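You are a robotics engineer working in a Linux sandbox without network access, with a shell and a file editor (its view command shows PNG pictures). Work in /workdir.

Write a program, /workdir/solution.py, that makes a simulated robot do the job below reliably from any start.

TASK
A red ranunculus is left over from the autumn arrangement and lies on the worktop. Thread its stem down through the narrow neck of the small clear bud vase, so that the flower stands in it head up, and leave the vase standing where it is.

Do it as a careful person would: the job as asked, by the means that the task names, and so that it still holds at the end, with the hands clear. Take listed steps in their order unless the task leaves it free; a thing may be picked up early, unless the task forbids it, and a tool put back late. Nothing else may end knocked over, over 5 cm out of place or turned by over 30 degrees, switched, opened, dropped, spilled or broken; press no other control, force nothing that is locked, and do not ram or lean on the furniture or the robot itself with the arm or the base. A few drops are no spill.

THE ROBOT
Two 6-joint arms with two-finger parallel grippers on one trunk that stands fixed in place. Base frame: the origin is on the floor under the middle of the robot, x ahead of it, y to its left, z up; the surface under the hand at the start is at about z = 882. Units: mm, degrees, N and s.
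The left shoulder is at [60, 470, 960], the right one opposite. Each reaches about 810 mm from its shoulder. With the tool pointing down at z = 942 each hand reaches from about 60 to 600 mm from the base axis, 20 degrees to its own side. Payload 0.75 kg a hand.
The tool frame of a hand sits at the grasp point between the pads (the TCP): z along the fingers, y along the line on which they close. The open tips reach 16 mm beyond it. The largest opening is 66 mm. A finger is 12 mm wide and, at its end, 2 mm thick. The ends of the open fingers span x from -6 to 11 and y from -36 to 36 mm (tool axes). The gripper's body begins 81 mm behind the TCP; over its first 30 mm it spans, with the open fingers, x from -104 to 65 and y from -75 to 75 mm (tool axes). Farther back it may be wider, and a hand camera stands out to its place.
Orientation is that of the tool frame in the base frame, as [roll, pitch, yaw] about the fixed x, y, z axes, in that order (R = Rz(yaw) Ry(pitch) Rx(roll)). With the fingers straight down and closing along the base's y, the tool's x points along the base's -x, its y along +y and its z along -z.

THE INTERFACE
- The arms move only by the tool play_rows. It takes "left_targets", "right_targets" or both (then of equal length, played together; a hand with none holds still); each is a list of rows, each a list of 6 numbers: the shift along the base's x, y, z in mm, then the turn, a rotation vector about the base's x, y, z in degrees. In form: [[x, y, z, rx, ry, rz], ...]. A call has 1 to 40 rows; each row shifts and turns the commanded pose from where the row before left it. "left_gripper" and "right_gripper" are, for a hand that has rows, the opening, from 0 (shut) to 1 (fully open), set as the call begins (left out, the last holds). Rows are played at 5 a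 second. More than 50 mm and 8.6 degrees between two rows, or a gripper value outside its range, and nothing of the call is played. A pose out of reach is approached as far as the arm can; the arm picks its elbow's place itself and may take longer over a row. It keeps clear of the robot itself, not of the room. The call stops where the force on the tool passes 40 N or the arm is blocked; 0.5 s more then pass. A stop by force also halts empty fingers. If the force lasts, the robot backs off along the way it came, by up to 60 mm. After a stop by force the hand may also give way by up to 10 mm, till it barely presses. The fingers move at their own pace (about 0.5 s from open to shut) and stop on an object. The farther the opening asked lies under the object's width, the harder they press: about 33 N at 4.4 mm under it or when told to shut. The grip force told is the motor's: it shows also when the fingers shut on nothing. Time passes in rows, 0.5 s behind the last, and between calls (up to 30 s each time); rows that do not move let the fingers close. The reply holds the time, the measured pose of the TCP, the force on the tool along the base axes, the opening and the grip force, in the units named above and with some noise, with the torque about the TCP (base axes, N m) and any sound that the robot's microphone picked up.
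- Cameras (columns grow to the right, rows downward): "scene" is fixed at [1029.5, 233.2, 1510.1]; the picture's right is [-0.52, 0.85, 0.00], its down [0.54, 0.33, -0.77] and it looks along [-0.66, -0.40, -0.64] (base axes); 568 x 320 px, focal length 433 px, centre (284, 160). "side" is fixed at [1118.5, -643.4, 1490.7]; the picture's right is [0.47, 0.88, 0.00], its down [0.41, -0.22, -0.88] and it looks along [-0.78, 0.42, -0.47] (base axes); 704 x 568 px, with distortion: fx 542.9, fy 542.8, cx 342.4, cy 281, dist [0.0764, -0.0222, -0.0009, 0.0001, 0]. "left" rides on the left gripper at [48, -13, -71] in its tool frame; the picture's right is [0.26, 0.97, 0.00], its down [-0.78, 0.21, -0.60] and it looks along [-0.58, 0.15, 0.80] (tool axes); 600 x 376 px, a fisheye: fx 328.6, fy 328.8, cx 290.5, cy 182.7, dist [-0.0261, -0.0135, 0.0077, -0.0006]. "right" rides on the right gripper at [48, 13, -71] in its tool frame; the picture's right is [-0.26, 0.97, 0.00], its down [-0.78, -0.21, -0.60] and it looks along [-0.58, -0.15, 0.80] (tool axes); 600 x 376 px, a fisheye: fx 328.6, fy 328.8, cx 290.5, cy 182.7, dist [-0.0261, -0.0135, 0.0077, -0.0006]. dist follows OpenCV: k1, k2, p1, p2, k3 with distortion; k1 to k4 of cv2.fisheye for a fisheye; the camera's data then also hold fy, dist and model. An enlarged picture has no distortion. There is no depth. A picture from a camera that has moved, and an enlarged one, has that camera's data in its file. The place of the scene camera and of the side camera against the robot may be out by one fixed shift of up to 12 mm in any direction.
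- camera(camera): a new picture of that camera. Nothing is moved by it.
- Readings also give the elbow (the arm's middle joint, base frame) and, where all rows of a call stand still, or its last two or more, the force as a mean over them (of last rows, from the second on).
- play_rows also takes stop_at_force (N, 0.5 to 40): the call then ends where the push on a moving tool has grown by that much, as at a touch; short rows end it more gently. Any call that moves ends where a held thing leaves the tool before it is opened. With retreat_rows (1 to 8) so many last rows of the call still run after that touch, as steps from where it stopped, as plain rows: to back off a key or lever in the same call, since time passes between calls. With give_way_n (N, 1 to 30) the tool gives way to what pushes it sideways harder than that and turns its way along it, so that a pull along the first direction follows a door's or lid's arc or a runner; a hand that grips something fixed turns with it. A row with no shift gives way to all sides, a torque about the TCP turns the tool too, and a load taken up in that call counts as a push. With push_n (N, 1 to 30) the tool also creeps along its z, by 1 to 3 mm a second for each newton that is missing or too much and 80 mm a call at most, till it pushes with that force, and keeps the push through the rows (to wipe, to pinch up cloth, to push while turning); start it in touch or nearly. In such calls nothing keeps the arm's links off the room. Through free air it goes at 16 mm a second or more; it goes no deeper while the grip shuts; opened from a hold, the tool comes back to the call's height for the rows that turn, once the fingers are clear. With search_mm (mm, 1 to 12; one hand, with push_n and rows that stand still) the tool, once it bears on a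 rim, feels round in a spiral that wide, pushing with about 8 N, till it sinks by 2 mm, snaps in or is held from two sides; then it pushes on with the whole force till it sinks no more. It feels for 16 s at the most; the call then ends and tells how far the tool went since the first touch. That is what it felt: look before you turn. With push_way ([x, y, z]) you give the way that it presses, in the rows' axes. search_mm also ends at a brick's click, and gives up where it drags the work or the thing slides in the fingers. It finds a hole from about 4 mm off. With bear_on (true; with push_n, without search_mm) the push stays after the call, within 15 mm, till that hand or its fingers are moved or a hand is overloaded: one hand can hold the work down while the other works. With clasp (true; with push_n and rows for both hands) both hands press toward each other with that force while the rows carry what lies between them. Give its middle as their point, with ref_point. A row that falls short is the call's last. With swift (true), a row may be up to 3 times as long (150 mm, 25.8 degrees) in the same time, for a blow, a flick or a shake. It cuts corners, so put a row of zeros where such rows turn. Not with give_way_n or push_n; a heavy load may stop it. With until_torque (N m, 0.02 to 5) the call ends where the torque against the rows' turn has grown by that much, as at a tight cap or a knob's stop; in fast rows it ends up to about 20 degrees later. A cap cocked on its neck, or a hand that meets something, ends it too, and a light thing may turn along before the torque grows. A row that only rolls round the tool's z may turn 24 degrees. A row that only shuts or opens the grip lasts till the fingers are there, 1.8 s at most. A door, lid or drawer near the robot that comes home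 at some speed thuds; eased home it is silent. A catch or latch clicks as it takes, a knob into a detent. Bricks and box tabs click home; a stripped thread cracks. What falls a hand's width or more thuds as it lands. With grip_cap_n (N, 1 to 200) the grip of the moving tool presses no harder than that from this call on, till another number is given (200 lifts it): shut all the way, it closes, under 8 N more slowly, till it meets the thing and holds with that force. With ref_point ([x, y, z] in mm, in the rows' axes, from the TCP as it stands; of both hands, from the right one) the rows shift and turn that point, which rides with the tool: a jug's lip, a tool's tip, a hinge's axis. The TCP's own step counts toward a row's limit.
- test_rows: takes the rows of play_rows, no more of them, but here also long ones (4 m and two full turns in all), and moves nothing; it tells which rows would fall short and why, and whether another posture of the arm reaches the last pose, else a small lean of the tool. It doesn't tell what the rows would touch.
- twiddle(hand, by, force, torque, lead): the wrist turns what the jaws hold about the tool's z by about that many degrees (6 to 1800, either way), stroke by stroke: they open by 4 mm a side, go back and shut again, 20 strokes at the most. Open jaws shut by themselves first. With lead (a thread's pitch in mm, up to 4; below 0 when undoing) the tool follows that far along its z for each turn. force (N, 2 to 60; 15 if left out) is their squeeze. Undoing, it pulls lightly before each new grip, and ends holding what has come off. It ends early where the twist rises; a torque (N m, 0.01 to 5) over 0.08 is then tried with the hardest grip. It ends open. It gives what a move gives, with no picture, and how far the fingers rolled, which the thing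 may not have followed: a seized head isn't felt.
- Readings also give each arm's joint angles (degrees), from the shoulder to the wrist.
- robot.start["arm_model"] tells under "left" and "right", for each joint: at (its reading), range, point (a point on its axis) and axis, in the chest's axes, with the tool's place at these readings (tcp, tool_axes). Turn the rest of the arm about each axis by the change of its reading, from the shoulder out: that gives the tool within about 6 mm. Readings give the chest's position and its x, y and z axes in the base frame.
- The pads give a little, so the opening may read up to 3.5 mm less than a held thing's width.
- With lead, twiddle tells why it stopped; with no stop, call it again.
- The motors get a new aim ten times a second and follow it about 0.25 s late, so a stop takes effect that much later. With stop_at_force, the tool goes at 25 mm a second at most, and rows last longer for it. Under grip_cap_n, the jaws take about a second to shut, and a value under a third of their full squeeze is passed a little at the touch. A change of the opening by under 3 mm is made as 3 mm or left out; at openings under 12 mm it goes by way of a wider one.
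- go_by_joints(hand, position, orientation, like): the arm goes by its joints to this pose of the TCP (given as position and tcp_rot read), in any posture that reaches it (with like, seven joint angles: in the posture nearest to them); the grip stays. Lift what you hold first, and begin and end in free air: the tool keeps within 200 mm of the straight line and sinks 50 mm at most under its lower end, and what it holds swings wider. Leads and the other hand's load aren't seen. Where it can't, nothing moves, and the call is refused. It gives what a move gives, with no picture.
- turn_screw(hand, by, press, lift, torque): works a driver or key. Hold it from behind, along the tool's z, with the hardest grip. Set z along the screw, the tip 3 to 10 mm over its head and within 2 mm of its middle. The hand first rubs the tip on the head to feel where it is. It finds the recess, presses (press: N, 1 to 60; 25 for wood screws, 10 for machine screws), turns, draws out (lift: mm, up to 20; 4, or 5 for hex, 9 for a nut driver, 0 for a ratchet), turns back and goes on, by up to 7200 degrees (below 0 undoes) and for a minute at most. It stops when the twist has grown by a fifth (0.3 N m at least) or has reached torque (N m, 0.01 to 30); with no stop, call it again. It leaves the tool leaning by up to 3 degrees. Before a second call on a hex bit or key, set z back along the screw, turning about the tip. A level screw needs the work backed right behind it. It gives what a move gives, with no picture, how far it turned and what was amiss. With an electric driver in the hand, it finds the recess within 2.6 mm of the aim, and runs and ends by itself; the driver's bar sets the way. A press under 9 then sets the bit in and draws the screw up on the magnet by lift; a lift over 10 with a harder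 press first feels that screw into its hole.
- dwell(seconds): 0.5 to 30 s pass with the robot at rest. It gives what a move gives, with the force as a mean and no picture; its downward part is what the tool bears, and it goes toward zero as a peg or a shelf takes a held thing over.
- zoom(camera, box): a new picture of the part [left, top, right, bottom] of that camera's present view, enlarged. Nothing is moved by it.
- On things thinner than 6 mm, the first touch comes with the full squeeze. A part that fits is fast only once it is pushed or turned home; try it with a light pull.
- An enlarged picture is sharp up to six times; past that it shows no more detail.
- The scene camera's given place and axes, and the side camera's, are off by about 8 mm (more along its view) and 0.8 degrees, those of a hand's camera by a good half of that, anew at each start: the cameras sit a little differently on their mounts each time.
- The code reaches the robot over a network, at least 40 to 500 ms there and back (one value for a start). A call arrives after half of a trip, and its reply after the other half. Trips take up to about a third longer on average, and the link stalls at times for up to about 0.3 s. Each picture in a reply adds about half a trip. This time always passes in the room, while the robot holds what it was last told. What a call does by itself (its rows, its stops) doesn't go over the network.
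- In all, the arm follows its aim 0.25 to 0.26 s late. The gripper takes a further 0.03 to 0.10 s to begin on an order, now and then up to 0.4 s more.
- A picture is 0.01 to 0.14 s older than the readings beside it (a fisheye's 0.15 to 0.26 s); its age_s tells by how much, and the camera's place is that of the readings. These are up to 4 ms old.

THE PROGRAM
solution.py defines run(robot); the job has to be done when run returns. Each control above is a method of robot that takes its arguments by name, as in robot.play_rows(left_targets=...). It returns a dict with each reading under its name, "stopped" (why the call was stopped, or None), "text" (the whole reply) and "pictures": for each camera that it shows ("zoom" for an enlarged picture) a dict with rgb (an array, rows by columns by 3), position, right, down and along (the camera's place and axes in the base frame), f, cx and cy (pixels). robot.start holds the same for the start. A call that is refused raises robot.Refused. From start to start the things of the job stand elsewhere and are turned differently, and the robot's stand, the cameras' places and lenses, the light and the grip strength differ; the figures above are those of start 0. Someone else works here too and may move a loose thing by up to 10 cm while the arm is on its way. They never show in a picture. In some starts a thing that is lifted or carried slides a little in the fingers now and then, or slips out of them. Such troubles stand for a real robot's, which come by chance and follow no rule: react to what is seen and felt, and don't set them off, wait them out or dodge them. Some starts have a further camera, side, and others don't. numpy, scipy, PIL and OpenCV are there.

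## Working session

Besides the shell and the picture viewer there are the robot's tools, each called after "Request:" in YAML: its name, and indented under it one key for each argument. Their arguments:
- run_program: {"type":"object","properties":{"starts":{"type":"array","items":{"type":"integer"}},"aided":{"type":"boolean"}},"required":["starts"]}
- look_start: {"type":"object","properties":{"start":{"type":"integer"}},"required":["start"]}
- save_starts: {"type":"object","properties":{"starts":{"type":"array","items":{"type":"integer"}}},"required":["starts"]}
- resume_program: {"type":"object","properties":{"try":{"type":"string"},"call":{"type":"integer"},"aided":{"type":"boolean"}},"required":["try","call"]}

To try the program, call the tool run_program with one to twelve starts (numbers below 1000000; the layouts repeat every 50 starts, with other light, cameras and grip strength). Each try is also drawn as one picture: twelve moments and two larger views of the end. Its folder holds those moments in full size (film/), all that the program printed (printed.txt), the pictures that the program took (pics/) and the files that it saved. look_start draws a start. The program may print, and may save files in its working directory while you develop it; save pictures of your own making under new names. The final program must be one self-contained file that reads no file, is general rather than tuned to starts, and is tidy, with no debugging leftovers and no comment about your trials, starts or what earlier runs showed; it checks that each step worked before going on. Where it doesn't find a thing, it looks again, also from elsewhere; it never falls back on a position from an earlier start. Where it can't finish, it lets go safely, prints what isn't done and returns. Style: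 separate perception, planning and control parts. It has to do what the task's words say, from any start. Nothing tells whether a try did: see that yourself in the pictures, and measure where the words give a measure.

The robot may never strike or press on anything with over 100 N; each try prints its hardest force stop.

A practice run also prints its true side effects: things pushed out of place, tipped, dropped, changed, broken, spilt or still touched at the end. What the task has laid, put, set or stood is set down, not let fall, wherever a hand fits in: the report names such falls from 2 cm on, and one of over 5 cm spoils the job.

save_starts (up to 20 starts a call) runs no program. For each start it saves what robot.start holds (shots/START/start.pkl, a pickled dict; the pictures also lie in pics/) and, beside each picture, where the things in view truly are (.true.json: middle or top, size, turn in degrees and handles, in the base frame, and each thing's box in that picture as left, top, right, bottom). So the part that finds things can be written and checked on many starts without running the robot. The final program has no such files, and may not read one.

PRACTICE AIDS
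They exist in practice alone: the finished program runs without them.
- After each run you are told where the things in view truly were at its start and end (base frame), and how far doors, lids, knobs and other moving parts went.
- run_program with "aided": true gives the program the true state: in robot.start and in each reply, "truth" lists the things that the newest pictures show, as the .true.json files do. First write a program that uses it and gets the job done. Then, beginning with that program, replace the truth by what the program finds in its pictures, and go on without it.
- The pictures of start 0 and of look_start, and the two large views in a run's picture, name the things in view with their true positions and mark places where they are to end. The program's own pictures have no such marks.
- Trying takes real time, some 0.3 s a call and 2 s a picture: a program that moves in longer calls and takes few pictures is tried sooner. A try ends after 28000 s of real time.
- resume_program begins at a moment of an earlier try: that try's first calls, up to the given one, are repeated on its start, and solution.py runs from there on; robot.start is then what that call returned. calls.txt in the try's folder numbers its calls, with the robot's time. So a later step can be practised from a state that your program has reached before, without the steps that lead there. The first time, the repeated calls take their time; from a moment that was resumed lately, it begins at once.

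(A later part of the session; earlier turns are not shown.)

```bash
cd /workdir && cat src/b_see.py
```

```text
# ======================================================================================
# Perception
# ======================================================================================

class View:
    """A picture with its camera."""

    def __init__(self, picture, on_hand=False):
        self.rgb = np.asarray(picture["rgb"], np.float32)
        self.on_hand = on_hand
        axes = np.stack([picture["right"], picture["down"], picture["along"]], 1)
        self.pose = Pose(np.array(picture["position"], float), Rotation.from_matrix(axes).as_matrix())
        self.f = np.array([picture["f"], picture.get("fy", picture["f"])], float)
        self.centre = np.array([picture["cx"], picture["cy"]], float)
        self.size = np.array(self.rgb.shape[1::-1])
        self.fisheye = picture.get("model") == "fisheye"
        dist = np.array(picture.get("dist", np.zeros(5)), float)
        self.radial = np.r_[dist[3::-1] if self.fisheye else dist[[4, 1, 0]], 1.0]

    def with_pose(self, pose):
        other = copy.copy(self)
        other.pose = pose
        return other

    def aimed(self, seen, wanted):
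        """The view with its camera turned such that what showed at one point shows at another."""
        return self.with_pose(Pose(self.pose.p, turn_between(seen - self.pose.p, wanted - self.pose.p) @ self.pose.R))

    def project(self, points):
        local = (points - self.pose.p) @ self.pose.R
        off_axis = np.maximum(norm(local[..., :2]), 1e-9)
        angle = np.minimum(np.arctan2(off_axis, local[..., 2]), 1.4 if self.fisheye else 1.0)
        r = angle if self.fisheye else np.tan(angle)
        return self.centre + self.f * local[..., :2] * (r * np.polyval(self.radial, r * r) / off_axis)[..., None]

    def rays(self, pixels):
        flat = (pixels - self.centre) / self.f
        r = seen = np.maximum(norm(flat), 1e-9)
        for _ in range(5):
            r = seen / np.polyval(self.radial, r * r)
        angle = r if self.fisheye else np.arctan(r)
        local = np.concatenate([flat * (np.sin(angle) / seen)[..., None], np.cos(angle)[..., None]], -1)
        return local @ self.pose.R.T

    def on_level(self, pixels, z):
        rays = self.rays(pixels)
        return self.pose.p + rays * ((z - self.pose.p[2]) / np.minimum(rays[..., 2], -1e-3))[..., None]

    def shows(self, points, border=0.0):
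        pixels = self.project(points)
        return ((pixels >= border) & (pixels <= self.size - 1 - border)).all(-1)

    def scale(self, point):
        """Pixels to a millimetre at a point."""
        return self.f[0] / norm(point - self.pose.p)

    def sample(self, image, points):
        return sample(image, self.project(points))

    @cached_property
    def balanced(self):
        """The colours with the cast of the bright, unclipped surfaces taken out."""
        pixels = self.rgb[::4, ::4].reshape(-1, 3)
        pixels = pixels[(pixels.max(1) < 250) & (pixels.min(1) > 0.6 * pixels.max(1))]
        if len(pixels) < 100:
            return self.rgb
        white = np.median(pixels[pixels.sum(1) >= np.median(pixels.sum(1))], axis=0)
        return self.rgb * np.clip(white.mean() / np.maximum(white, 1), 0.8, 1.25).astype(np.float32)

    @cached_property
    def green(self):
        r, g, b = np.moveaxis(cv2.GaussianBlur(self.balanced, (0, 0), 0.7), -1, 0)
        return np.clip(np.minimum(g - b, 2.5 * (g - r) + 0.08 * g) / (g + 20) / 0.25, 0, 1)

    @cached_property
    def red(self):
        r, g, b = np.moveaxis(cv2.GaussianBlur(self.balanced, (0, 0), 0.7), -1, 0)
        return np.clip(((r - 1.3 * np.maximum(g, b) - 2 * np.maximum(g - b, 0)) / (r + 15) - 0.1) / 0.2, 0, 1)

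    @cached_property
    def light(self):
        grey = cv2.GaussianBlur(self.rgb.mean(-1), (0, 0), 1.5)
        return np.clip((grey / np.percentile(grey, 95) - 0.25) / 0.15, 0, 1).astype(np.float32)

    def edges(self, blur):
        """Edges and thin lines of either contrast, as their doubled angle weighted by clearness."""
        grey = np.log(cv2.GaussianBlur(self.rgb.mean(-1), (0, 0), max(0.6, 0.4 * blur)) + 25)
        dx, dy = (cv2.Scharr(grey, cv2.CV_32F, *order) / 32 for order in ((1, 0), (0, 1)))
        xx, yy, xy = (cv2.GaussianBlur(a, (0, 0), blur) for a in (dx * dx, dy * dy, dx * dy))
        floor = 5 * np.median(xx + yy) + 2e-5
        return np.dstack([xx - yy, 2 * xy]) / (xx + yy + floor)[..., None]

    def outline(self, points, tangents):
        """Pixels of model edge points, and the doubled angles that edges() has along such edges."""
        pixels = self.project(points)
        x, y = np.moveaxis(unit(self.project(points + 0.2 * tangents) - pixels + 1e-9), -1, 0)
        return pixels, np.stack([y * y - x * x, -2 * x * y], -1)


def sample(image, pixels):
    """Bilinear values of an image, zero outside of it."""
    flat = np.asarray(pixels, np.float32).reshape(-1, 2)
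    padded = np.pad(flat, ((0, -len(flat) % 1000), (0, 0))).reshape(-1, 1000, 2)
    values = cv2.remap(image, padded, None, cv2.INTER_LINEAR, borderMode=cv2.BORDER_CONSTANT)
    return values.reshape((-1,) + image.shape[2:])[:len(flat)].reshape(pixels.shape[:-1] + image.shape[2:])


def edge_match(edges, pixels, angles, weights):
    return ((sample(edges, pixels) * angles).sum(-1) * weights).sum(-1)


def climb(score, start, steps, rounds=4):
    """Maximise a score over a stack of parameter rows, on grids that shrink round the best."""
    best, steps = np.array(start, float), np.array(steps, float)
    for _ in range(rounds):
        trials = best + grid(*[step * np.arange(-2, 3) if step else [0.0] for step in steps])
        values = score(trials)
        best, steps = trials[values.argmax()], steps / 2
    return best, values.max()


def peaks(places, scores, apart, count):
    """The best places that lie at least so far apart."""
    scores = scores.copy()
    for _ in range(count):
        place = places[scores.argmax()]
        scores[norm(places - place) < apart] = -1
        yield place


def in_batches(score, trials):
    return np.concatenate([score(trials[k:k + 2000]) for k in range(0, len(trials), 2000)])


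def worktop_grid(view, step, height):
    """Places on the worktop where something at that height would show in the view."""
    feet = grid(np.arange(*WORKTOP_X, step), np.arange(*WORKTOP_Y, step), [TABLE_Z])
    return feet[view.shows(feet + height * UP, -0.05 * view.size[0])]


# ----- the vase -----

RIM_POINTS = 36


def vase_edges(feet, eye):
    """Edge points of vases standing at the feet as seen from the eye: points, tangents, weights."""
    feet = np.asarray(feet, float)[..., None, :]
    to_eye = eye - feet
    facing = np.arctan2(to_eye[..., 1], to_eye[..., 0])

    def ring(angles, radius, height):
        outward = np.stack([np.cos(facing + angles), np.sin(facing + angles), 0 * (facing + angles)], -1)
        return feet + np.asarray(radius)[..., None] * outward + np.asarray(height)[..., None] * UP, outward

    parts = []
    rim = np.arange(RIM_POINTS) * 2 * np.pi / RIM_POINTS
    for angles, radius, height, weight in ((rim, np.resize(RIM_RADII, RIM_POINTS), VASE_HEIGHT - 1, 0.8),
                                           (np.arange(28) * np.pi / 14, VASE_RADIUS - 3, VASE_FLOOR - 1.5, 0.7),
                                           (np.linspace(-1.2, 1.2, 10), VASE_RADIUS - 1.5, 1.0, 0.7)):
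        points, outward = ring(angles, radius, height)
        parts.append((points, np.cross(UP, outward), np.full(points.shape[:-1], weight)))
    heights = np.arange(14.0, 143, 5)
    radius = np.interp(heights, *VASE_OUTLINE.T) - 1
    slope = (np.interp(heights + 3, *VASE_OUTLINE.T) - np.interp(heights - 3, *VASE_OUTLINE.T)) / 6
    cosine = (radius + slope * (to_eye[..., 2] - heights)) / norm(to_eye[..., :2])
    for side in (1, -1):
        points, outward = ring(side * np.arccos(np.clip(cosine, -1, 1)), radius, heights)
        parts.append((points, unit(np.cross(outward - slope[:, None] * UP, eye - points)), 1.0 * (np.abs(cosine) < 0.9)))
    points, tangents, weights = zip(*parts)
    weights = np.concatenate(weights, -1)
    return np.concatenate(points, -2), np.concatenate(tangents, -2), weights / weights.sum(-1, keepdims=True)


def vase_scores(view, edges, feet):
    points, tangents, weights = vase_edges(feet, view.pose.p)
    return edge_match(edges, *view.outline(points, tangents), weights)


def align_on_vase(view, foot, within, shift_only=False):
    """Find the vase so many mm about its expected place in an enlarged view.

    Returns the view with its camera moved such that the vase at the foot lies where the picture
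    shows it, and how well the whole vase and its rim alone match there. With shift_only, the
    camera's roll and distance are taken as known.
    """
    mouth = foot + (VASE_HEIGHT - 1) * UP
    scale, pivot = view.scale(mouth), view.project(mouth)
    points, tangents, weights = vase_edges(foot, view.pose.p)
    pixels, angles = view.outline(points, tangents)

    def match(edges, trials, part=slice(None)):
        roll = np.exp(1j * trials[:, 2:3])
        placed = ((pixels[part] - pivot) @ [1, 1j]) * roll * trials[:, 3:] + ((pivot + trials[:, :2]) @ [1, 1j])[:, None]
        turned = (angles[part] @ [1, 1j]) * roll ** 2
        return edge_match(edges, np.dstack([placed.real, placed.imag]), np.dstack([turned.real, turned.imag]), weights[part])

    coarse, fine = view.edges(1.5 * scale), view.edges(max(0.7 * scale, 0.8))
    shifts = np.arange(-within, within + 1, 2.0) * scale
    rolls = np.radians([-5, -2.5, 0, 2.5, 5]) if view.on_hand and not shift_only else [0.0]
    trials = grid(shifts, shifts, rolls, [1.0])
    best = trials[match(coarse, trials).argmax()]
    loose = [0, 0] if shift_only else [0.015 if view.on_hand else 0.005, 0.012]
    best, whole = climb(lambda t: match(fine, t), best, [scale, scale, *loose])
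    rim = slice(RIM_POINTS)
    on_rim, at_rim = climb(lambda t: match(fine, t, rim) / weights[rim].sum(), best, [0.5 * scale, 0.5 * scale, 0, 0], 3)
    if at_rim > 0.5:
        best = on_rim
    seen = view.rays(pivot + best[:2])
    wanted = unit(mouth - view.pose.p)
    R = about(wanted, -best[2]) @ turn_between(seen, wanted) @ view.pose.R
    return view.with_pose(Pose(mouth + (view.pose.p - mouth) / best[3], R)), whole, at_rim


def vase_candidates(view, count=3):
    """The places where a view most looks like the vase, as (foot, score), the best first."""
    feet = worktop_grid(view, 6.0, VASE_HEIGHT / 2)
    if not len(feet):
        return []
    scale = np.median(view.scale(feet))
    coarse, fine = view.edges(max(2.0 * scale, 0.9)), view.edges(max(scale, 0.6))
    scores = in_batches(lambda trials: vase_scores(view, coarse, trials), feet)
    found = [climb(lambda trials: vase_scores(view, fine, trials), foot, [2, 2, 5], 3)
             for foot in peaks(feet, scores, 35, 3 * count)]
    found.sort(key=lambda f: -f[1])
    return [(view.on_level(view.project(foot), TABLE_Z), score) for foot, score in found[:count]]


# ----- the caddy -----

CADDY_RINGS = np.array([[201.0, 93, 107, 40], [188, 93, 109, 36], [0, 76, 86, 36]])     # z, half sides, corner


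def caddy_edges(places, eye):
    """Edge points of caddies at places (x, y, yaw) as seen from the eye: points, tangents, weights."""
    frames = caddy_pose(places)
    eye = frames.to_local(eye[None])
    taper, parts = 0.09, []
    for k, (height, a, b, r) in enumerate(CADDY_RINGS):
        along = np.array([-0.75, -0.25, 0.25, 0.75])
        corners = np.radians(grid([0, 90, 180, 270], [22, 68]).sum(1))
        angles = np.r_[np.repeat(np.radians([0, 90, 180, 270]), 4), corners]
        outward = np.stack([np.cos(angles), np.sin(angles), 0 * angles], -1)
        side = np.where(np.abs(outward) < 0.01, np.resize(along, len(angles))[:, None], np.sign(outward))
        points = side * [a - r, b - r, 0] + r * outward + height * UP
        seen = (k == 0) | (((eye - points) * (outward - (k == 2) * taper * UP)).sum(-1) > 0)
        parts.append((points + 0 * eye, np.cross(UP, outward) + 0 * eye, 1.0 * seen))
    t = np.linspace(0.1, 0.9, 6)[:, None]
    facing = np.arctan2(eye[..., 1], eye[..., 0])
    for sign in (1, -1):
        angle = facing + sign * np.arccos(np.clip((95 + taper * (eye[..., 2] - 90)) / norm(eye[..., :2]), -1, 1))
        outward = np.stack([np.cos(angle), np.sin(angle), 0 * angle], -1)
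        low, high = (np.sign(outward) * [a - r, b - r, 0] + (r - inset) * outward + height * UP
                     for (height, a, b, r), inset in ((CADDY_RINGS[2], 0), (CADDY_RINGS[1], 4)))
        points = low + t * (high - low)
        parts.append((points, unit(high - low) + 0 * t, np.ones(points.shape[:-1])))
    reach, half, z0, z1 = 130.0, 113.0, 162.0, 154.0
    for a, b in (([0, -half, z0], [-reach, -half, z1]), ([0, half, z0], [-reach, half, z1]),
                 ([-reach, -half, z1], [-reach, half, z1])):
        points = a + t * np.subtract(b, a) + 0 * eye
        seen = (eye[..., 1] * points[..., 1] > half * 60) | (eye[..., 0] < -reach) & (points[..., 0] < -reach + 1)
        parts.append((points, unit(np.subtract(b, a)) + 0 * points, 1.0 * seen))
    points, tangents, weights = zip(*parts)
    return (frames.to_world(np.concatenate(points, -2)), np.concatenate(tangents, -2) @ np.swapaxes(frames.R, -1, -2),
            np.concatenate(weights, -1))


def caddy_pose(places):
    return Pose(places * [1, 1, 0] + TABLE_Z * UP, about(UP, places[..., 2]))


def caddy_scores(view, edges, places):
    """How well caddies at the places match a view, by their edges and their plain, light lid."""
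    points, tangents, weights = caddy_edges(places, view.pose.p)
    weights = weights * view.shows(points)
    match = edge_match(edges, *view.outline(points, tangents), weights) / (weights.sum(-1) + 25)
    lid = caddy_pose(places).to_world(grid(np.linspace(-66, 66, 4), np.linspace(-78, 78, 4), [CADDY_HEIGHT]))
    plain = view.sample(view.light, lid) * (norm(view.sample(edges, lid)) < 0.45)
    return match * plain.sum(-1) / np.maximum(view.shows(lid).sum(-1), 4)


def find_caddy(view):
    """The caddy's pose, or None, and how well it matches."""
    feet = worktop_grid(view, 14.0, CADDY_HEIGHT / 2)
    if not len(feet):
        return None, 0.0
    scale = np.median(view.scale(feet))
    coarse, fine = view.edges(5.0 * scale), view.edges(2.5 * scale)
    places = np.vstack([feet * [1, 1, 0] + [0, 0, yaw] for yaw in np.radians([-20, 0, 20])])
    scores = in_batches(lambda trials: caddy_scores(view, coarse, trials), places)
    found = [climb(lambda trials: caddy_scores(view, fine, trials), place, [6, 6, 0.08], 3)
             for place in peaks(places, scores, 30, 6)]
    place, score = max(found, key=lambda f: f[1])
    return caddy_pose(place), score


# ----- the flower -----

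def red_blobs(view):
    """Centres and areas, in pixels, of the red patches of a view."""
    mask = cv2.morphologyEx((view.red > 0.5).astype(np.uint8), cv2.MORPH_CLOSE, np.ones((5, 5), np.uint8))
    _, _, stats, centres = cv2.connectedComponentsWithStats(mask)
    return centres[1:], stats[1:, cv2.CC_STAT_AREA]


def heads_on_worktop(view):
    """Where flower heads may lie, the likeliest first."""
    centres, areas = red_blobs(view)
    if not len(centres):
        return []
    places = view.on_level(centres, TABLE_Z + HEAD_RADIUS)
    share = areas / (np.pi * (HEAD_RADIUS * view.scale(places)) ** 2)
    inside = box_distance(places[:, :2], *np.array([WORKTOP_X, WORKTOP_Y]).T) < 0
    return [places[k] for k in np.argsort(np.abs(np.log(share / 0.6))) if inside[k] and 0.1 < share[k] < 2.5]


def lying_scores(view, green, red, trials):
    """How well flowers lying at rows of (x, y, heading, bow) match a view, and how well their bare stem does."""
    stems = Stem(np.moveaxis(lying_nodes(*trials.T), 1, 0)[:, :, None])

    def beside(s, distances):
        points = stems.at(s)
        across = unit(np.cross(stems.tangent(s), points - view.pose.p))
        return np.max([view.sample(green, points + d * across) for d in distances], axis=0), view.shows(points)

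    bare = np.arange(19.0, LEAVES_FROM - 10, 6)
    on_stem, shown = beside(bare, [0])
    line = (on_stem - beside(bare, [-6, 6])[0]).sum(-1) / np.maximum(shown.sum(-1), 9)
    upper = LEAVES_FROM + np.arange(-22.0, 23, 4)
    leafy, shown = beside(upper, [-10, -6, 6, 10])
    leaves = (np.sign(upper - LEAVES_FROM) * (leafy - 0.35) * shown).mean(-1)
    ahead = stems.tangent(STEM_LENGTH)
    petals = grid([6, 13, 19], [-12, 0, 12], [5])
    around = np.vstack([grid([-8, 36], [-14, 0, 14], [0]), grid([13], [-34, 34], [0])])
    inside, outside = (view.sample(red, stems.nodes[2] + p[:, :1] * ahead + p[:, 1:2] * np.cross(UP, ahead) + p[:, 2:] * UP)
                       for p in (petals, around))
    return line + leaves + 0.4 * (inside.mean(-1) - outside.mean(-1)), line


def best_lying(view, trials):
    """The lying flower that matches best, starting from the trials, and how clearly its stem shows (0 to 1)."""
    scale = view.scale(np.r_[trials[:, :2].mean(0), TABLE_Z])
    red = cv2.GaussianBlur(view.red, (0, 0), 3 * scale)
    coarse, fine = (cv2.GaussianBlur(view.green, (0, 0), blur * scale) for blur in (2.0, 0.8))
    best = trials[in_batches(lambda t: lying_scores(view, coarse, red, t)[0], trials).argmax()]
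    best, _ = climb(lambda t: lying_scores(view, coarse, red, t)[0], best, [3, 3, 0.03, 3], 2)
    best, _ = climb(lambda t: lying_scores(view, fine, red, t)[0], best, [2, 2, 0.02, 1.5], 3)
    return Stem(lying_nodes(*best)), lying_scores(view, fine, red, best[None])[1][0]


def flower_by_head(view, head):
    """The flower that lies with its head about there, turned any way."""
    trials = grid([-6, 0, 6], [-6, 0, 6], np.radians(np.arange(0, 360, 2.5)), [-13, 0, 13])
    trials[:, :2] += head[:2] - HEAD_MIDDLE * np.stack([np.cos(trials[:, 2]), np.sin(trials[:, 2])], 1)
    return best_lying(view, trials)


def flower_near(view, stem, within):
    """The flower that lies within so many mm of the given one, turned much the same way."""
    x, y, heading, bow = stem.lying
    shifts = grid(np.arange(-within, within + 1, 6.0), np.arange(-within, within + 1, 3.0))
    shifts = shifts @ about(UP, heading)[:2, :2].T
    turns = grid(np.radians([-8, -4, 0, 4, 8]), [bow])
    return best_lying(view, np.array([[x + dx, y + dy, heading + by, b] for dx, dy in shifts for by, b in turns]))


@dataclass
class Trace:
    """An upright stem in one view: pixels along its middle, and the pixel of its end."""
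    view: View
    pixels: np.ndarray
    end: np.ndarray


def trace_stem(view, stem, top, within):
    """Follow the stem, up to the length top, within so many mm of where it is expected. None if it does not show."""
    step = 0.5
    s, t = np.arange(-50.0, top), np.arange(-2 * within, 2 * within, step)
    line = stem.at(s)
    across = unit(np.cross(stem.tangent(s), line - view.pose.p))
    strip = ndimage.gaussian_filter(view.sample(view.green, line[:, None] + t[:, None] * across[:, None]), (1, 1.6))
    ridge = np.maximum(strip - np.maximum(np.roll(strip, 11, 1), np.roll(strip, -11, 1)), 0)
    u = s / top
    shapes = np.stack([1 - u, u, 4 * u * (1 - u)])
    trials = grid(np.arange(-within, within + 1, 1.5), np.arange(-within, within + 1, 1.5), [-5, 0, 5])
    rows = np.flatnonzero(s > 0)[::2]

    def columns(offsets, spare=0):
        return np.clip(np.round((offsets - t[0]) / step).astype(int), spare, len(t) - 1 - spare)

    def along(paths):
        return np.minimum(ridge[rows, columns(paths @ shapes[:, rows])], 0.5).sum(-1)

    best, _ = climb(along, trials[along(trials).argmax()], [1, 1, 1.5], 2)
    window = columns(best @ shapes, 6)[:, None] + np.arange(-6, 7)
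    values = np.take_along_axis(ridge, window, 1)
    strength = values[:, 2:-2].max(1)
    level = np.percentile(strength[s > 0], 70)
    first = np.cumsum((strength - 0.3 * level)[::-1])[::-1].argmax()
    good = (np.arange(len(s)) > first + 2) & (strength > 0.5 * level)
    if level < 0.12 or good.sum() < 25:
        return None
    weights = np.maximum(values - 0.5 * strength[:, None], 0)[good]
    middles = (t[window[good]] * weights).sum(1) / weights.sum(1)
    return Trace(view, view.project(line[good] + middles[:, None] * across[good]),
                 view.project(line[first] + (best @ shapes)[first] * across[first]))


def off_stem(view, stem, pixels):
    """For each pixel the place along the stem that its ray passes, and the signed distance at which it does."""
    rays = view.rays(pixels)
    s = np.full(len(rays), STEM_LENGTH / 3)
    for _ in range(4):
        tangent, offset = stem.tangent(s), stem.at(s) - view.pose.p
        crossed = np.cross(tangent, rays)
        s = np.clip(s - (np.cross(offset, rays) * crossed).sum(-1) / (crossed ** 2).sum(-1), -80, STEM_LENGTH + 40)
    return s, (offset * unit(crossed)).sum(-1)


def fit_stem(traces, expected):
    """The stem that passes through the traces, and by how many mm it misses the worst of them."""
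    def misses(stem):
        return [off_stem(trace.view, stem, trace.pixels[::3])[1] for trace in traces]

    def residuals(flat):
        stem = Stem(flat.reshape(3, 3))
        chord = stem.nodes[2] - stem.nodes[0]
        return np.concatenate([0.5 * np.concatenate(misses(stem)),
                               [norm(chord) - norm(expected.nodes[2] - expected.nodes[0]), stem.bow @ unit(chord),
                                (stem.nodes[1] - expected.nodes[1]) @ unit(chord)],
                               (stem.bow - expected.bow) / 3, (stem.nodes - expected.nodes).ravel() / 60])

    stem = Stem(least_squares(residuals, expected.nodes.ravel(), loss="soft_l1", max_nfev=30).x.reshape(3, 3))
    ends = np.sort([off_stem(trace.view, stem, trace.end[None])[0][0] for trace in traces])
    slide = ends[ends < ends[0] + 6].mean()             # a partly hidden stem only ever seems shorter
    return stem.slid(slide), max(np.median(np.abs(miss)) for miss in misses(stem))


def between_pads(view, tool):
    """How much green a hand's own camera sees against its shut fingertips (mm of their length)."""
    points = grid([5.0], np.arange(-8.0, 8.1, 0.5), np.arange(-14.0, 13))
    green = view.sample(view.green, tool.to_world(points)).reshape(-1, 27)
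    return (ndimage.uniform_filter1d(green, 3, axis=0).max(0) > 0.45).sum()


def shows_head(view, stem):
    """Whether the red head shows at the top of that stem."""
    centres, areas = red_blobs(view)
    scale = view.scale(stem.head)
    near = norm(centres - view.project(stem.head)) < 1.3 * HEAD_RADIUS * scale
    return areas[near].sum() > 0.2 * np.pi * (HEAD_RADIUS * scale) ** 2


# ----- what is known -----

CLEAR = 0.3                         # a match under this is worth a second look

class Chart:
    """Where flower, vase and caddy are. Each camera sees all of them off by much the same shift
    along the worktop, which the things that it shares with the other cameras tell."""

    def __init__(self):
        self.things = {}
        self.clearness = {}
        self.shifts = {}
        self.searched = False               # until then, tall things may stand anywhere
        self.filled = False                 # whether the flower may be standing in the vase

    @property
    def room(self):
        floor = TABLE_Z if self.searched and "vase" in self.things else TABLE_Z + CADDY_HEIGHT
        return Room(self.vase, self.things.get("caddy"), floor=floor, filled=self.filled)

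    @property
    def vase(self):
        return self.things["vase"].p if "vase" in self.things else None

    def leaves_room(self, caddy):
        """Whether a caddy could stand there, beside the vase and the flower."""
        return all(Room(caddy=caddy).caddy_distance(thing.p + 100 * UP) > 0
                   for name, thing in self.things.items() if name != "caddy")

    def enter(self, camera, seen, fresh):
        """Take in the things that a camera (None: a hand's) sees, each with its clearness, and add the
        names of the clear ones to fresh. What is fresh already yields only to a clearer sight elsewhere."""
        shift = self.shifts.get(camera)
        if shift is None:
            shared = [self.things[name].p - thing.p for name, (thing, clearness) in seen.items()
                      if name in fresh and clearness > CLEAR and norm(self.things[name].p - thing.p) < 120]
            shift = np.mean(shared, axis=0) * [1, 1, 0] if shared else np.zeros(3)
            if camera and (shared or not self.things and seen):
                self.shifts[camera] = shift
        for name, (thing, clearness) in seen.items():
            thing, known = thing.shifted(shift), self.clearness.get(name, 0.0)
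            if name in fresh:
                believed = clearness > known and norm(thing.p - self.things[name].p) > 50
            else:
                believed = clearness > min(0.9 * known, 0.35)
            if believed and (name != "caddy" or self.leaves_room(thing)):
                self.things[name], self.clearness[name] = thing, clearness
                if clearness > CLEAR:
                    fresh.add(name)

    def shift(self, by):
        """Move the whole chart, to make it agree with where a hand has found itself."""
        by = by * [1, 1, 0]
        self.things = {name: thing.shifted(by) for name, thing in self.things.items()}
        self.shifts = {camera: shift + by for camera, shift in self.shifts.items()}
```

```bash
cd /workdir && cat src/c_plan.py
```

```text
# ======================================================================================
# Planning
# ======================================================================================

AXIS_Y = np.array([0.0, 1.0, 0.0])
HOLD_AT = 97.0                      # on the bare stem, just under the leaves
LEAST_HOLD = 70.0                   # held lower, the flower would have too far to sink
OPEN, PICK_OPENING = 66.0, 26.0
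RIM_GAP = 22.0                      # between the held point of the stem and the rim
THREAD_DEPTHS = np.array([-30.0, 15, 40, 58, HOLD_AT - RIM_GAP])
ENOUGH = 30.0                       # a margin beyond which more is no better


class Arm:
    """Kinematics and shape of one arm. Joints are in radians, each about the +z or +y of its link."""

    def __init__(self, name, start):
        model = start["arm_model"][name]
        point = np.array(model["point"])
        self.name = name
        self.sign = np.array([model["axis"][0][2], 1, 1] * 2).round()[[0, 1, 2, 3, 4, 0]]
        self.shoulder = np.array(start["chest position"]) + point[1]
        upper = point[3] - point[1]
        self.upper, self.fore = norm(upper), norm(point[5] - point[3])
        self.hand = norm(np.array(model["tcp"]) - point[5])
        azimuth = np.radians(model["at"][0]) * self.sign[0]
        outward = upper[0] * np.cos(azimuth) + upper[1] * np.sin(azimuth)
        self.crank = np.arctan2(outward, upper[2]) - np.radians(model["at"][1])
        self.limits = np.radians(np.delete(np.array(model["range"]), 2, 0))
        self.limits[4, 0] = np.radians(10)      # one wrist posture only, and off its singularity

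    def joints(self, reading):
        return np.radians(np.delete(reading, 2)) * self.sign

    def forward(self, q):
        """Tool pose, elbow and wrist for joint angles q."""
        base = about(UP, q[..., 0])
        elbow = self.shoulder + self.upper * (base @ about(AXIS_Y, q[..., 1] + self.crank))[..., 2]
        forearm = base @ about(AXIS_Y, q[..., 1] + q[..., 2])
        wrist = elbow + self.fore * forearm[..., 2]
        R = forearm @ about(UP, q[..., 3]) @ about(AXIS_Y, q[..., 4]) @ about(UP, q[..., 5])
        return Pose(wrist + self.hand * R[..., 2], R), elbow, wrist

    def inverse(self, pose):
        """Joint angles for tool poses, and the room to the limits of reach and joints (mm)."""
        d = pose.p - self.hand * pose.R[..., 2] - self.shoulder
        longest = self.upper + self.fore
        span = np.clip(norm(d), 60, longest - 3)            # a straight arm misjudges forces
        lean = np.arctan2(norm(d[..., :2]), d[..., 2])
        upper = lean - np.arccos((self.upper ** 2 + span ** 2 - self.fore ** 2) / (2 * self.upper * span))
        fore = lean + np.arccos((self.fore ** 2 + span ** 2 - self.upper ** 2) / (2 * self.fore * span))
        azimuth = np.arctan2(d[..., 1], d[..., 0])
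        M = np.swapaxes(about(UP, azimuth) @ about(AXIS_Y, fore), -1, -2) @ pose.R
        q = np.stack([azimuth, upper - self.crank, fore - upper + self.crank,
                      np.arctan2(M[..., 1, 2], M[..., 0, 2]), np.arccos(np.clip(M[..., 2, 2], -1, 1)),
                      np.arctan2(M[..., 2, 1], -M[..., 2, 0])], -1)
        joint_room = np.minimum(q - self.limits[:, 0], self.limits[:, 1] - q).min(-1)
        return q, np.minimum(1.5 * (longest - 8 - norm(d)), 3 * (np.degrees(joint_room) - 2))

    def boxes(self, opening):
        """The hand as boxes in the tool frame (low and high corners); the first three are the fingers."""
        w = opening / 2
        camera = sorted(self.sign[0] * np.array([-2, 30]))
        return np.array([[[-12, -w - 8, -5], [12, w + 8, 16]],
                         [[-22, -w - 16, -35], [22, w + 16, -5]],
                         [[-33, -w - 26, -76], [33, w + 26, -35]],
                         [[-27, -75, -111], [27, 75, -76]],
                         [[-32, -30, -225], [32, 30, -111]],
                         [[-106, -26, -158], [-30, 26, -92]],
                         [[25, camera[0], -102], [66, camera[1], -70]]], float)

    def skin(self, opening):
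        """Points on the boxes of the hand."""
        return np.vstack([grid(*[np.linspace(a, b, 2 + int((b - a) / 50)) for a, b in box.T])
                          for box in self.boxes(opening)])

    def links(self, elbow, wrist):
        """Balls along the upper arm and the forearm."""
        t = np.linspace(0, 1, 8)[:, None]
        upper = self.shoulder + t[2:] * (elbow - self.shoulder)[..., None, :]
        fore = elbow[..., None, :] + t * (wrist - elbow)[..., None, :]
        return np.concatenate([upper, fore], -2), 40.0

    def balls(self, q):
        """The whole arm as balls, for the other arm to keep clear of."""
        pose, elbow, wrist = self.forward(q)
        links, radius = self.links(elbow, wrist)
        hand = pose.to_world(self.skin(OPEN))
        return np.vstack([links, hand]), np.r_[np.full(len(links), radius + 10), np.full(len(hand), 20.0)]


@dataclass
class Room:
    """What an arm has to keep clear of: the worktop, the vase, the caddy and further balls."""
    vase: np.ndarray = None
    caddy: Pose = None
    others: list = field(default_factory=list)
    floor: float = TABLE_Z
    filled: bool = False                # the flower stands in the vase

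    def plus(self, *balls):
        return replace(self, others=self.others + list(balls))

    def balls(self):
        groups = list(self.others)
        if self.vase is not None:
            heights = np.array([10, 36, 70, 88, 101, 114, 127, 140])
            groups.append((self.vase + heights[:, None] * UP, np.array([36, 36, 17, 12, 12, 12, 12, 15])))
            if self.filled:
                groups.append(standing_stem(self.vase).balls())
        if not groups:
            return np.full((1, 3), 1e4), np.zeros(1)
        return np.vstack([g[0] for g in groups]), np.concatenate([g[1] for g in groups])

    def caddy_distance(self, points):
        if self.caddy is None:
            return np.full(points.shape[:-1], np.inf)
        local = self.caddy.to_local(points)
        x, y = CADDY_HALF
        beside = box_distance(local[..., :2], CADDY_CORNER - CADDY_HALF, CADDY_HALF - CADDY_CORNER) - CADDY_CORNER
        above = local[..., 2] - CADDY_HEIGHT
        body = np.hypot(np.maximum(beside, 0), np.maximum(above, 0)) + np.minimum(np.maximum(beside, above), 0)
        handle = box_distance(local, np.array([-x - 36, -y - 7, 140]), np.array([8, y + 7, 168]))
        return np.minimum(body, handle)

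    def clearance(self, arm, q, opening, held=None, near_table=False):
        """Least distance of the arm, and of a flower that it holds, from the room, for a stack of q."""
        pose, elbow, wrist = arm.forward(q)
        centres, radii = self.balls()
        boxes = arm.boxes(opening)
        skin = pose.to_world(arm.skin(opening))
        links, link_radius = arm.links(elbow, wrist)
        local = pose.to_local(centres)[..., None, :]
        body = skin[..., arm.skin(opening)[:, 2] < -70, :] if near_table else skin
        gaps = [(box_distance(local, boxes[:, 0], boxes[:, 1]).min(-1) - radii).min(-1),
                (norm(links[..., None, :] - centres) - radii).min((-1, -2)) - link_radius,
                self.caddy_distance(skin).min(-1),
                self.caddy_distance(links).min(-1) - link_radius,
                body[..., 2].min(-1) - self.floor,
                norm(skin[..., :2]).min(-1) - 60]
        if held is not None:
            points, sizes = held.balls()
            points = pose.to_world(points)
            gaps += [((norm(points[..., None, :] - centres) - radii).min(-1) - sizes).min(-1),
                     (self.caddy_distance(points) - sizes).min(-1)]
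            if not near_table:
                gaps.append((points[..., 2] - sizes).min(-1) - self.floor)
        return np.min(gaps, axis=0)

    def margin(self, arm, pose, opening, **more):
        """The lesser of clearance and room to the arm's limits, for a stack of tool poses."""
        q, room = arm.inverse(pose)
        within = room > 0
        if within.any():
            room[within] = np.minimum(room[within], self.clearance(arm, q[within], opening, **more))
        return room

    def hides(self, eyes, targets, arm=None, q=None):
        """Whether the caddy, or the given arm, stands between each eye and any of the targets."""
        t = np.r_[np.linspace(0.02, 0.5, 25), np.linspace(0.54, 0.95, 10)][:, None, None]
        points = (targets + t * (eyes[:, None, None, :] - targets)).reshape(len(eyes), -1, 3)
        gap = self.caddy_distance(points).min(-1)
        if arm is not None:
            pose, elbow, wrist = arm.forward(q)
            boxes = arm.boxes(10.0)[1:]
            links, radius = arm.links(elbow, wrist)
            gap = np.min([gap, box_distance(pose.to_local(points)[..., None, :], boxes[:, 0], boxes[:, 1]).min((1, 2)),
                          norm(points[..., None, :] - links).min((1, 2)) - radius], axis=0)
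        return gap < 4


def joint_line(a, b):
    steps = int(np.abs(b - a).max() / np.radians(2.5)) + 2
    return np.linspace(a, b, steps)


def plan_path(room, arm, start, goal, opening, held=None):
    """Joint angles along a clear way between two postures, or None."""
    def gaps(path):
        return room.clearance(arm, path, opening, held)

    ends = gaps(np.array([start, goal]))

    def clear(path, enough):
        places = arm.forward(path)[0].p
        from_ends = norm(places[:, None] - places[[0, -1]])
        return (gaps(path) >= np.minimum((ends - 3 + 0.15 * from_ends).min(-1), enough)).all()

    def raised(q, up, back=0):
        pose = arm.forward(q)[0]
        inward = unit((arm.shoulder - pose.p) * [1, 1, 0])
        for share in (0, 0.4, 0.8):
            lifted, reach = arm.inverse(pose.shifted(up * (UP + share * inward) - back * pose.R[:, 2]))
            if reach > 0:
                return lifted
        return q

    lifts = [(0, 0), (60, 0), (60, 50), (130, 0), (130, 60), (220, 0)]
    routes = [[raised(start, *a), raised(goal, *b)] for a, b in sorted(itertools.product(lifts, repeat=2), key=np.sum)]
    rng = np.random.default_rng(0)
    for scatter in np.linspace(0.15, 0.8, 150):
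        via = np.clip((start + goal) / 2 + scatter * rng.normal(size=6) - [0, 0.3, 0.1, 0, 0, 0],
                      arm.limits[:, 0] + 0.1, arm.limits[:, 1] - 0.1)
        via[2] = max(via[2], 0.5)
        routes.append([raised(start, *lifts[rng.integers(3)]), via, raised(goal, *lifts[rng.integers(3)])])
    for enough, route in itertools.product((35, 24), routes):
        stops = [start] + route + [goal]
        path = np.vstack([joint_line(a, b) for a, b in zip(stops, stops[1:])])
        if clear(path, enough):
            return path
    return None


@dataclass
class Grasp:
    """A hold on a lying stem: leaning toward the head and rolled about the stem (degrees)."""
    arm: Arm
    lean: float
    roll: float

    @property
    def awkwardness(self):
        """What a leaning or rolled hold costs, in mm of margin."""
        return 0.05 * self.lean + 0.5 * max(self.lean - 18, 0) + 0.2 * abs(self.roll) + 0.3 * max(abs(self.roll) - 15, 0)

    def pose(self, stem, back=0.0):
        """The tool pose with the fingertips on the worktop, or drawn back from there with the leaves in view."""
        point, along = stem.at(HOLD_AT), stem.tangent(HOLD_AT)
        lean, roll = np.radians([self.lean, self.roll])
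        plumb = unit(along * along[..., 2:] - UP)
        down = np.cos(roll) * plumb + np.sin(roll) * np.cross(along, plumb)
        z = np.cos(lean) * down - np.sin(lean) * along
        x = np.cos(lean) * along + np.sin(lean) * down
        R = np.stack([x, np.cross(z, x), z], -1)
        tips = grid([-6, 7], [-PICK_OPENING / 2 - 2, PICK_OPENING / 2 + 2], [16])
        spare = point[..., 2] + (R[..., 2, :] @ tips.T).min(-1) - TABLE_Z
        depth = (spare / z[..., 2])[..., None]
        return Pose(point - (depth + back) * z + 0.2 * back * x, R)

    def margin(self, room, stem):
        """The margin of the way down to a lying flower, or to each of a stack of them."""
        poses = Pose.stack([self.pose(stem, back) for back in (0, 25, 55)])
        return room.margin(self.arm, poses, PICK_OPENING + 10, near_table=True).min(0)

    def worth(self, room, stem):
        return np.minimum(self.margin(room, stem), ENOUGH) - self.awkwardness

    def adapted(self, room, stem, move):
        """This hold or a like one, whichever best suits the flower as it lies and after the move, if any."""
        stems = [stem] if move is None else [stem, stem.moved(move)]
        return max((grasp for grasp in grasps([self.arm]) if grasp.lean >= self.lean),
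                   key=lambda grasp: min(grasp.worth(room, each) for each in stems) + 2 * (grasp == self))


def grasps(arms):
    return [Grasp(*choice) for choice in itertools.product(arms, (0, 10, 18, 25, 30), (0, -15, 15, -28, 28))]


def plan_hover(room, grasp, stem):
    """A pose high over the lying flower from which the hand's camera sees it."""
    point = stem.at(HOLD_AT)
    axis = unit(np.cross(UP, grasp.arm.shoulder - point))
    poses = []
    for back, tilt in itertools.product((170, 135, 100), (0, 10, 20, 30)):
        pose, R = grasp.pose(stem, back), about(axis, np.radians(tilt))
        poses.append(Pose(point + R @ (pose.p - point), R @ pose.R))
    margins = room.margin(grasp.arm, Pose.stack(poses), OPEN)
    return poses[(np.minimum(margins, 50) - 1.5 * np.arange(len(poses))).argmax()]


def threading_poses(held, vase, depth, azimuths):
    """Tool poses that put so much of the held stem down the middle of the neck, for each tool azimuth."""
    at_mouth = max(depth, 0.0)
    in_neck = max(at_mouth - 55.0, 0.0)
    upright = turn_between(held.at(at_mouth + 1) - held.at(in_neck), UP)
    R = about(UP, np.asarray(azimuths) - np.arctan2(upright[1, 2], upright[0, 2])) @ upright
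    pin = held.at(at_mouth) + (held.at((at_mouth + in_neck) / 2) - (held.at(at_mouth) + held.at(in_neck)) / 2) / 2
    return Pose(vase + (VASE_HEIGHT + at_mouth - depth) * UP - R @ pin, R)


def plan_threading(room, arm, held, now=None):
    """Tool azimuths at THREAD_DEPTHS that keep the best margins with the least turning, and those
    margins. now is the arm's posture where it already holds the flower over the vase."""
    azimuths = np.radians(np.arange(-120, 150, 2.5))
    poses = [threading_poses(held, room.vase, depth, azimuths) for depth in THREAD_DEPTHS]
    margins = np.array([replace(room, vase=None).margin(arm, pose, 10.0) for pose in poses])
    rolls = np.array([arm.inverse(pose)[0][:, [3, 5]] for pose in poses])
    costs = np.maximum(ENOUGH - margins, 0) ** 2 / 10 - 0.05 * np.minimum(margins, 70)
    swing = np.degrees(np.abs(azimuths[:, None] - azimuths))
    total, choices = costs[0], []
    if now is not None:
        total = total + 0.3 * np.degrees(np.abs(rolls[0] - now[[3, 5]]).max(-1))
    for k in range(1, len(costs)):
        flips = np.abs(rolls[k][:, None] - rolls[k - 1]).max(-1) > np.radians(60)
        step = total + 0.1 * swing + 0.02 * swing ** 2 + 1e6 * flips
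        choices.append(step.argmin(1))
        total = step.min(1) + np.minimum(costs[k], 60 if k == len(costs) - 1 else np.inf)
    chain = [total.argmin()]
    for choice in reversed(choices):
        chain.insert(0, choice[chain[0]])
    return azimuths[chain], margins[np.arange(len(chain)), chain]


def holding_place(held):
    """How far from its cut end a stem, given in the tool frame, passes between the pads."""
    s = np.arange(0.0, STEM_LENGTH)
    return s[np.abs(held.at(s)[:, 0]).argmin()]


def off_middle(stem, vase):
    """How far an upright stem lies from the middle of the neck, or its end from there while it is still outside."""
    heights = np.linspace(VASE_HEIGHT - 60, VASE_HEIGHT, 5) + TABLE_Z
    return norm((stem.at(np.maximum(stem.place_at_height(heights), 0)) - vase)[:, :2]).max()


def standing_stem(vase):
    """About where the flower comes to stand, with its leaves in the mouth."""
    return Stem(vase + np.outer(VASE_HEIGHT - RESTING_DEPTH + np.linspace(0, STEM_LENGTH, 3), UP))


def laying_pose(held, R, place):
    """The tool pose, turned about as R, that makes the held stem lie as the stem place does."""
    R = turn_between(R @ (held.nodes[2] - held.nodes[0]), place.nodes[2] - place.nodes[0]) @ R
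    return Pose(place.nodes[[0, 2]].mean(0) - R @ held.nodes[[0, 2]].mean(0), R)


def way_back(pose):
    """The shift that takes open fingers off the flower: level ones stay under its head."""
    back = -pose.R[:, 2]
    return 55 * back if back[2] > 0.7 else 55 * unit(back * [1, 1, 0]) + 15 * UP


def plan_release(room, arm, pose):
    """The widest opening that there is room for, and poses a little back from the standing flower, to
    be tried in turn: rising takes a finger off the rim, sinking frees a leaf or sepal that lies on one."""
    room = replace(room, vase=None)
    opening = next((wide for wide in (OPEN, 58.0) if room.clearance(arm, arm.inverse(pose)[0], wide) > 6), 50.0)
    back = 20 * unit(way_back(pose) * [1, 1, 0])
    poses = Pose.stack([pose.shifted(back + rise * UP) for rise in (0, 8, -10, -20)])
    margins = room.margin(arm, poses, opening)
    return opening, [poses[k] for k in range(len(margins)) if margins[k] > min(margins[:2].max() - 3, 8)]


def moves_on_worktop(room, stem):
    """Moves (x, y, heading) that leave the flower lying free, among things that the worktop bears."""
    corners = room.caddy.to_world(grid([-70, 70], [-80, 80], [0])) if room.caddy else np.zeros((0, 3))
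    hull = ConvexHull(np.vstack([stem.nodes, stem.head, room.vase, corners])[:, :2])
    steps = np.arange(-150, 151, 25.0)
    moves = grid(steps, steps, np.radians([-60, -30, 0, 30, 60]))
    points = Stem(stem.moved(moves).nodes[:, :, None]).at(np.linspace(0, STEM_LENGTH + HEAD_MIDDLE, 7))
    borne = (points[..., :2] @ hull.equations[:, :2].T + hull.equations[:, 2]).max((1, 2)) < 35
    free = np.minimum(norm((points - room.vase)[..., :2]) - VASE_RADIUS, room.caddy_distance(points)).min(1) > 55
    return moves[borne & free]


def effort(moves):
    """What moving the flower so far costs, in mm of margin."""
    return 0.02 * norm(moves * [1, 1, STEM_LENGTH / 2])


def plan_put_back(room, grasp, stem):
    """The move that puts the flower back on the worktop, as near as may be to where it lay."""
    moves = np.vstack([np.zeros(3), moves_on_worktop(room, stem)])
    return moves[(grasp.worth(room, stem.moved(moves)) - 5 * effort(moves)).argmax()]


def plan_pick(room, arms, stem):
    """A hold for threading the flower, and None; or, where no hold suits both the flower's place
    and the vase's, a hold for moving it and that move."""
    def threading_margin(grasp):
        margins = plan_threading(room, grasp.arm, stem.seen_from(grasp.pose(stem)))[1]
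        return min(margins[:-1].min(), max(margins[-1], 0) + 8)

    threading = {(g.arm, g.lean): threading_margin(g) for g in grasps(arms) if g.roll == 0}

    def worth(grasp, flowers):
        return np.minimum(grasp.worth(room, flowers), threading[grasp.arm, grasp.lean] - grasp.awkwardness)

    direct = max(grasps(arms), key=lambda g: worth(g, stem))
    value = worth(direct, stem)
    moves = moves_on_worktop(room, stem) if value < ENOUGH / 3 else []
    if len(moves):
        flowers = stem.moved(moves)
        usable = [g for g in grasps(arms) if abs(g.roll) < 20 and threading[g.arm, g.lean] - g.awkwardness > value + 5]
        movers = sorted(grasps(arms), key=lambda g: -g.worth(room, stem))[:10]
        moving = np.array([np.minimum(g.worth(room, flowers), g.worth(room, stem)) for g in movers])
        then = np.max([worth(g, flowers) + 0.1 * np.minimum(g.margin(room, flowers), 2 * ENOUGH) for g in usable]
                      + [np.full(len(moves), -np.inf)], axis=0)
        values = np.minimum(moving.max(0) + 6, then) - 6 - effort(moves)
        best = values.argmax()
        if values[best] > max(value + 3, -8):
            return movers[moving[:, best].argmax()], moves[best]
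    return (direct if value + direct.awkwardness > -2 else None), None


def camera_poses(room, arm, mount, eyes, target):
    """Tool poses that put the hand's camera at the eyes and aim it at the target, each rolled
    about its view to where the arm has the most room; and their margins."""
    along = unit(target - eyes)
    down = unit(UP - along * along[..., 2:])
    rolls = np.radians(np.arange(-180, 180, 30.0))
    R = np.stack([np.cross(down, along), down, along], -1) @ about(UP, rolls)[:, None] @ mount.R.T
    poses = Pose(eyes - R @ mount.p, R)
    margins = np.array([room.margin(arm, poses[k], OPEN) for k in range(len(rolls))])
    best = (np.minimum(margins, 70) - 3 * np.abs(rolls)[:, None]).argmax(0), np.arange(len(eyes))
    return poses[best], margins[best]


def spread(eyes, vase):
    """How well views from the eyes fix an upright line over the vase: 0 from one side, 1 from two at right angles."""
    sides = unit((np.reshape(eyes, (-1, 3)) - vase)[:, :2])
    return np.linalg.eigvalsh(sides.T @ sides)[0]


def plan_vantages(room, arm, mount, holder, postures, eyes_known, eyes_tried):
    """Tool poses from which the free hand's camera sees the mouth past the holding arm, the most telling first."""
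    mouth = room.vase + VASE_HEIGHT * UP
    azimuth, rise, distance = grid(np.radians(np.arange(-180, 180, 15.0)), np.radians([30, 40, 50, 60]), [250, 330, 420]).T
    eyes = mouth + distance[:, None] * np.stack([np.cos(azimuth) * np.cos(rise), np.sin(azimuth) * np.cos(rise), np.sin(rise)], 1)
    poses, margins = camera_poses(room.plus(holder.balls(postures[0]), holder.balls(postures[-1])), arm, mount, eyes, mouth - 15 * UP)
    usable = (margins > 15) & ~room.hides(eyes, mouth + np.outer([-60, -30, 0], UP), holder, postures[0])
    for tried in eyes_tried:
        usable &= norm(eyes - tried) > 90
    hidden = room.hides(eyes, mouth + np.outer([-50, -20], UP), holder, postures[-1])
    spreads = np.array([spread(eyes_known + [eye], room.vase) for eye in eyes])
    values = (100 * np.minimum(spreads, 0.6) - 0.7 * np.degrees(rise) - 0.08 * distance - 0.8 * np.maximum(55 - margins, 0)
              - 20 * hidden)
    return [poses[k] for k in np.argsort(-values) if usable[k]]


def parking_pose(arm):
    """Fingers down, drawn in and out to the arm's own side."""
    offset = [225, 40, 225] if arm.name == "left" else [220, -170, 200]
    return Pose(arm.shoulder + offset, np.diag([-1.0, 1.0, -1.0]))


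def plan_lookouts(room, arm, mount):
    """Tool poses from which the hand's camera surveys the worktop from high up."""
    eyes = np.array([[400.0, 230, 1290], [290, 140, 1290]]) * [1, np.sign(arm.shoulder[1]), 1]
    poses, margins = camera_poses(room, arm, mount, eyes, np.array([480.0, 100, TABLE_Z + 70]))
    return [poses[k] for k in range(len(eyes)) if margins[k] > 10]
```

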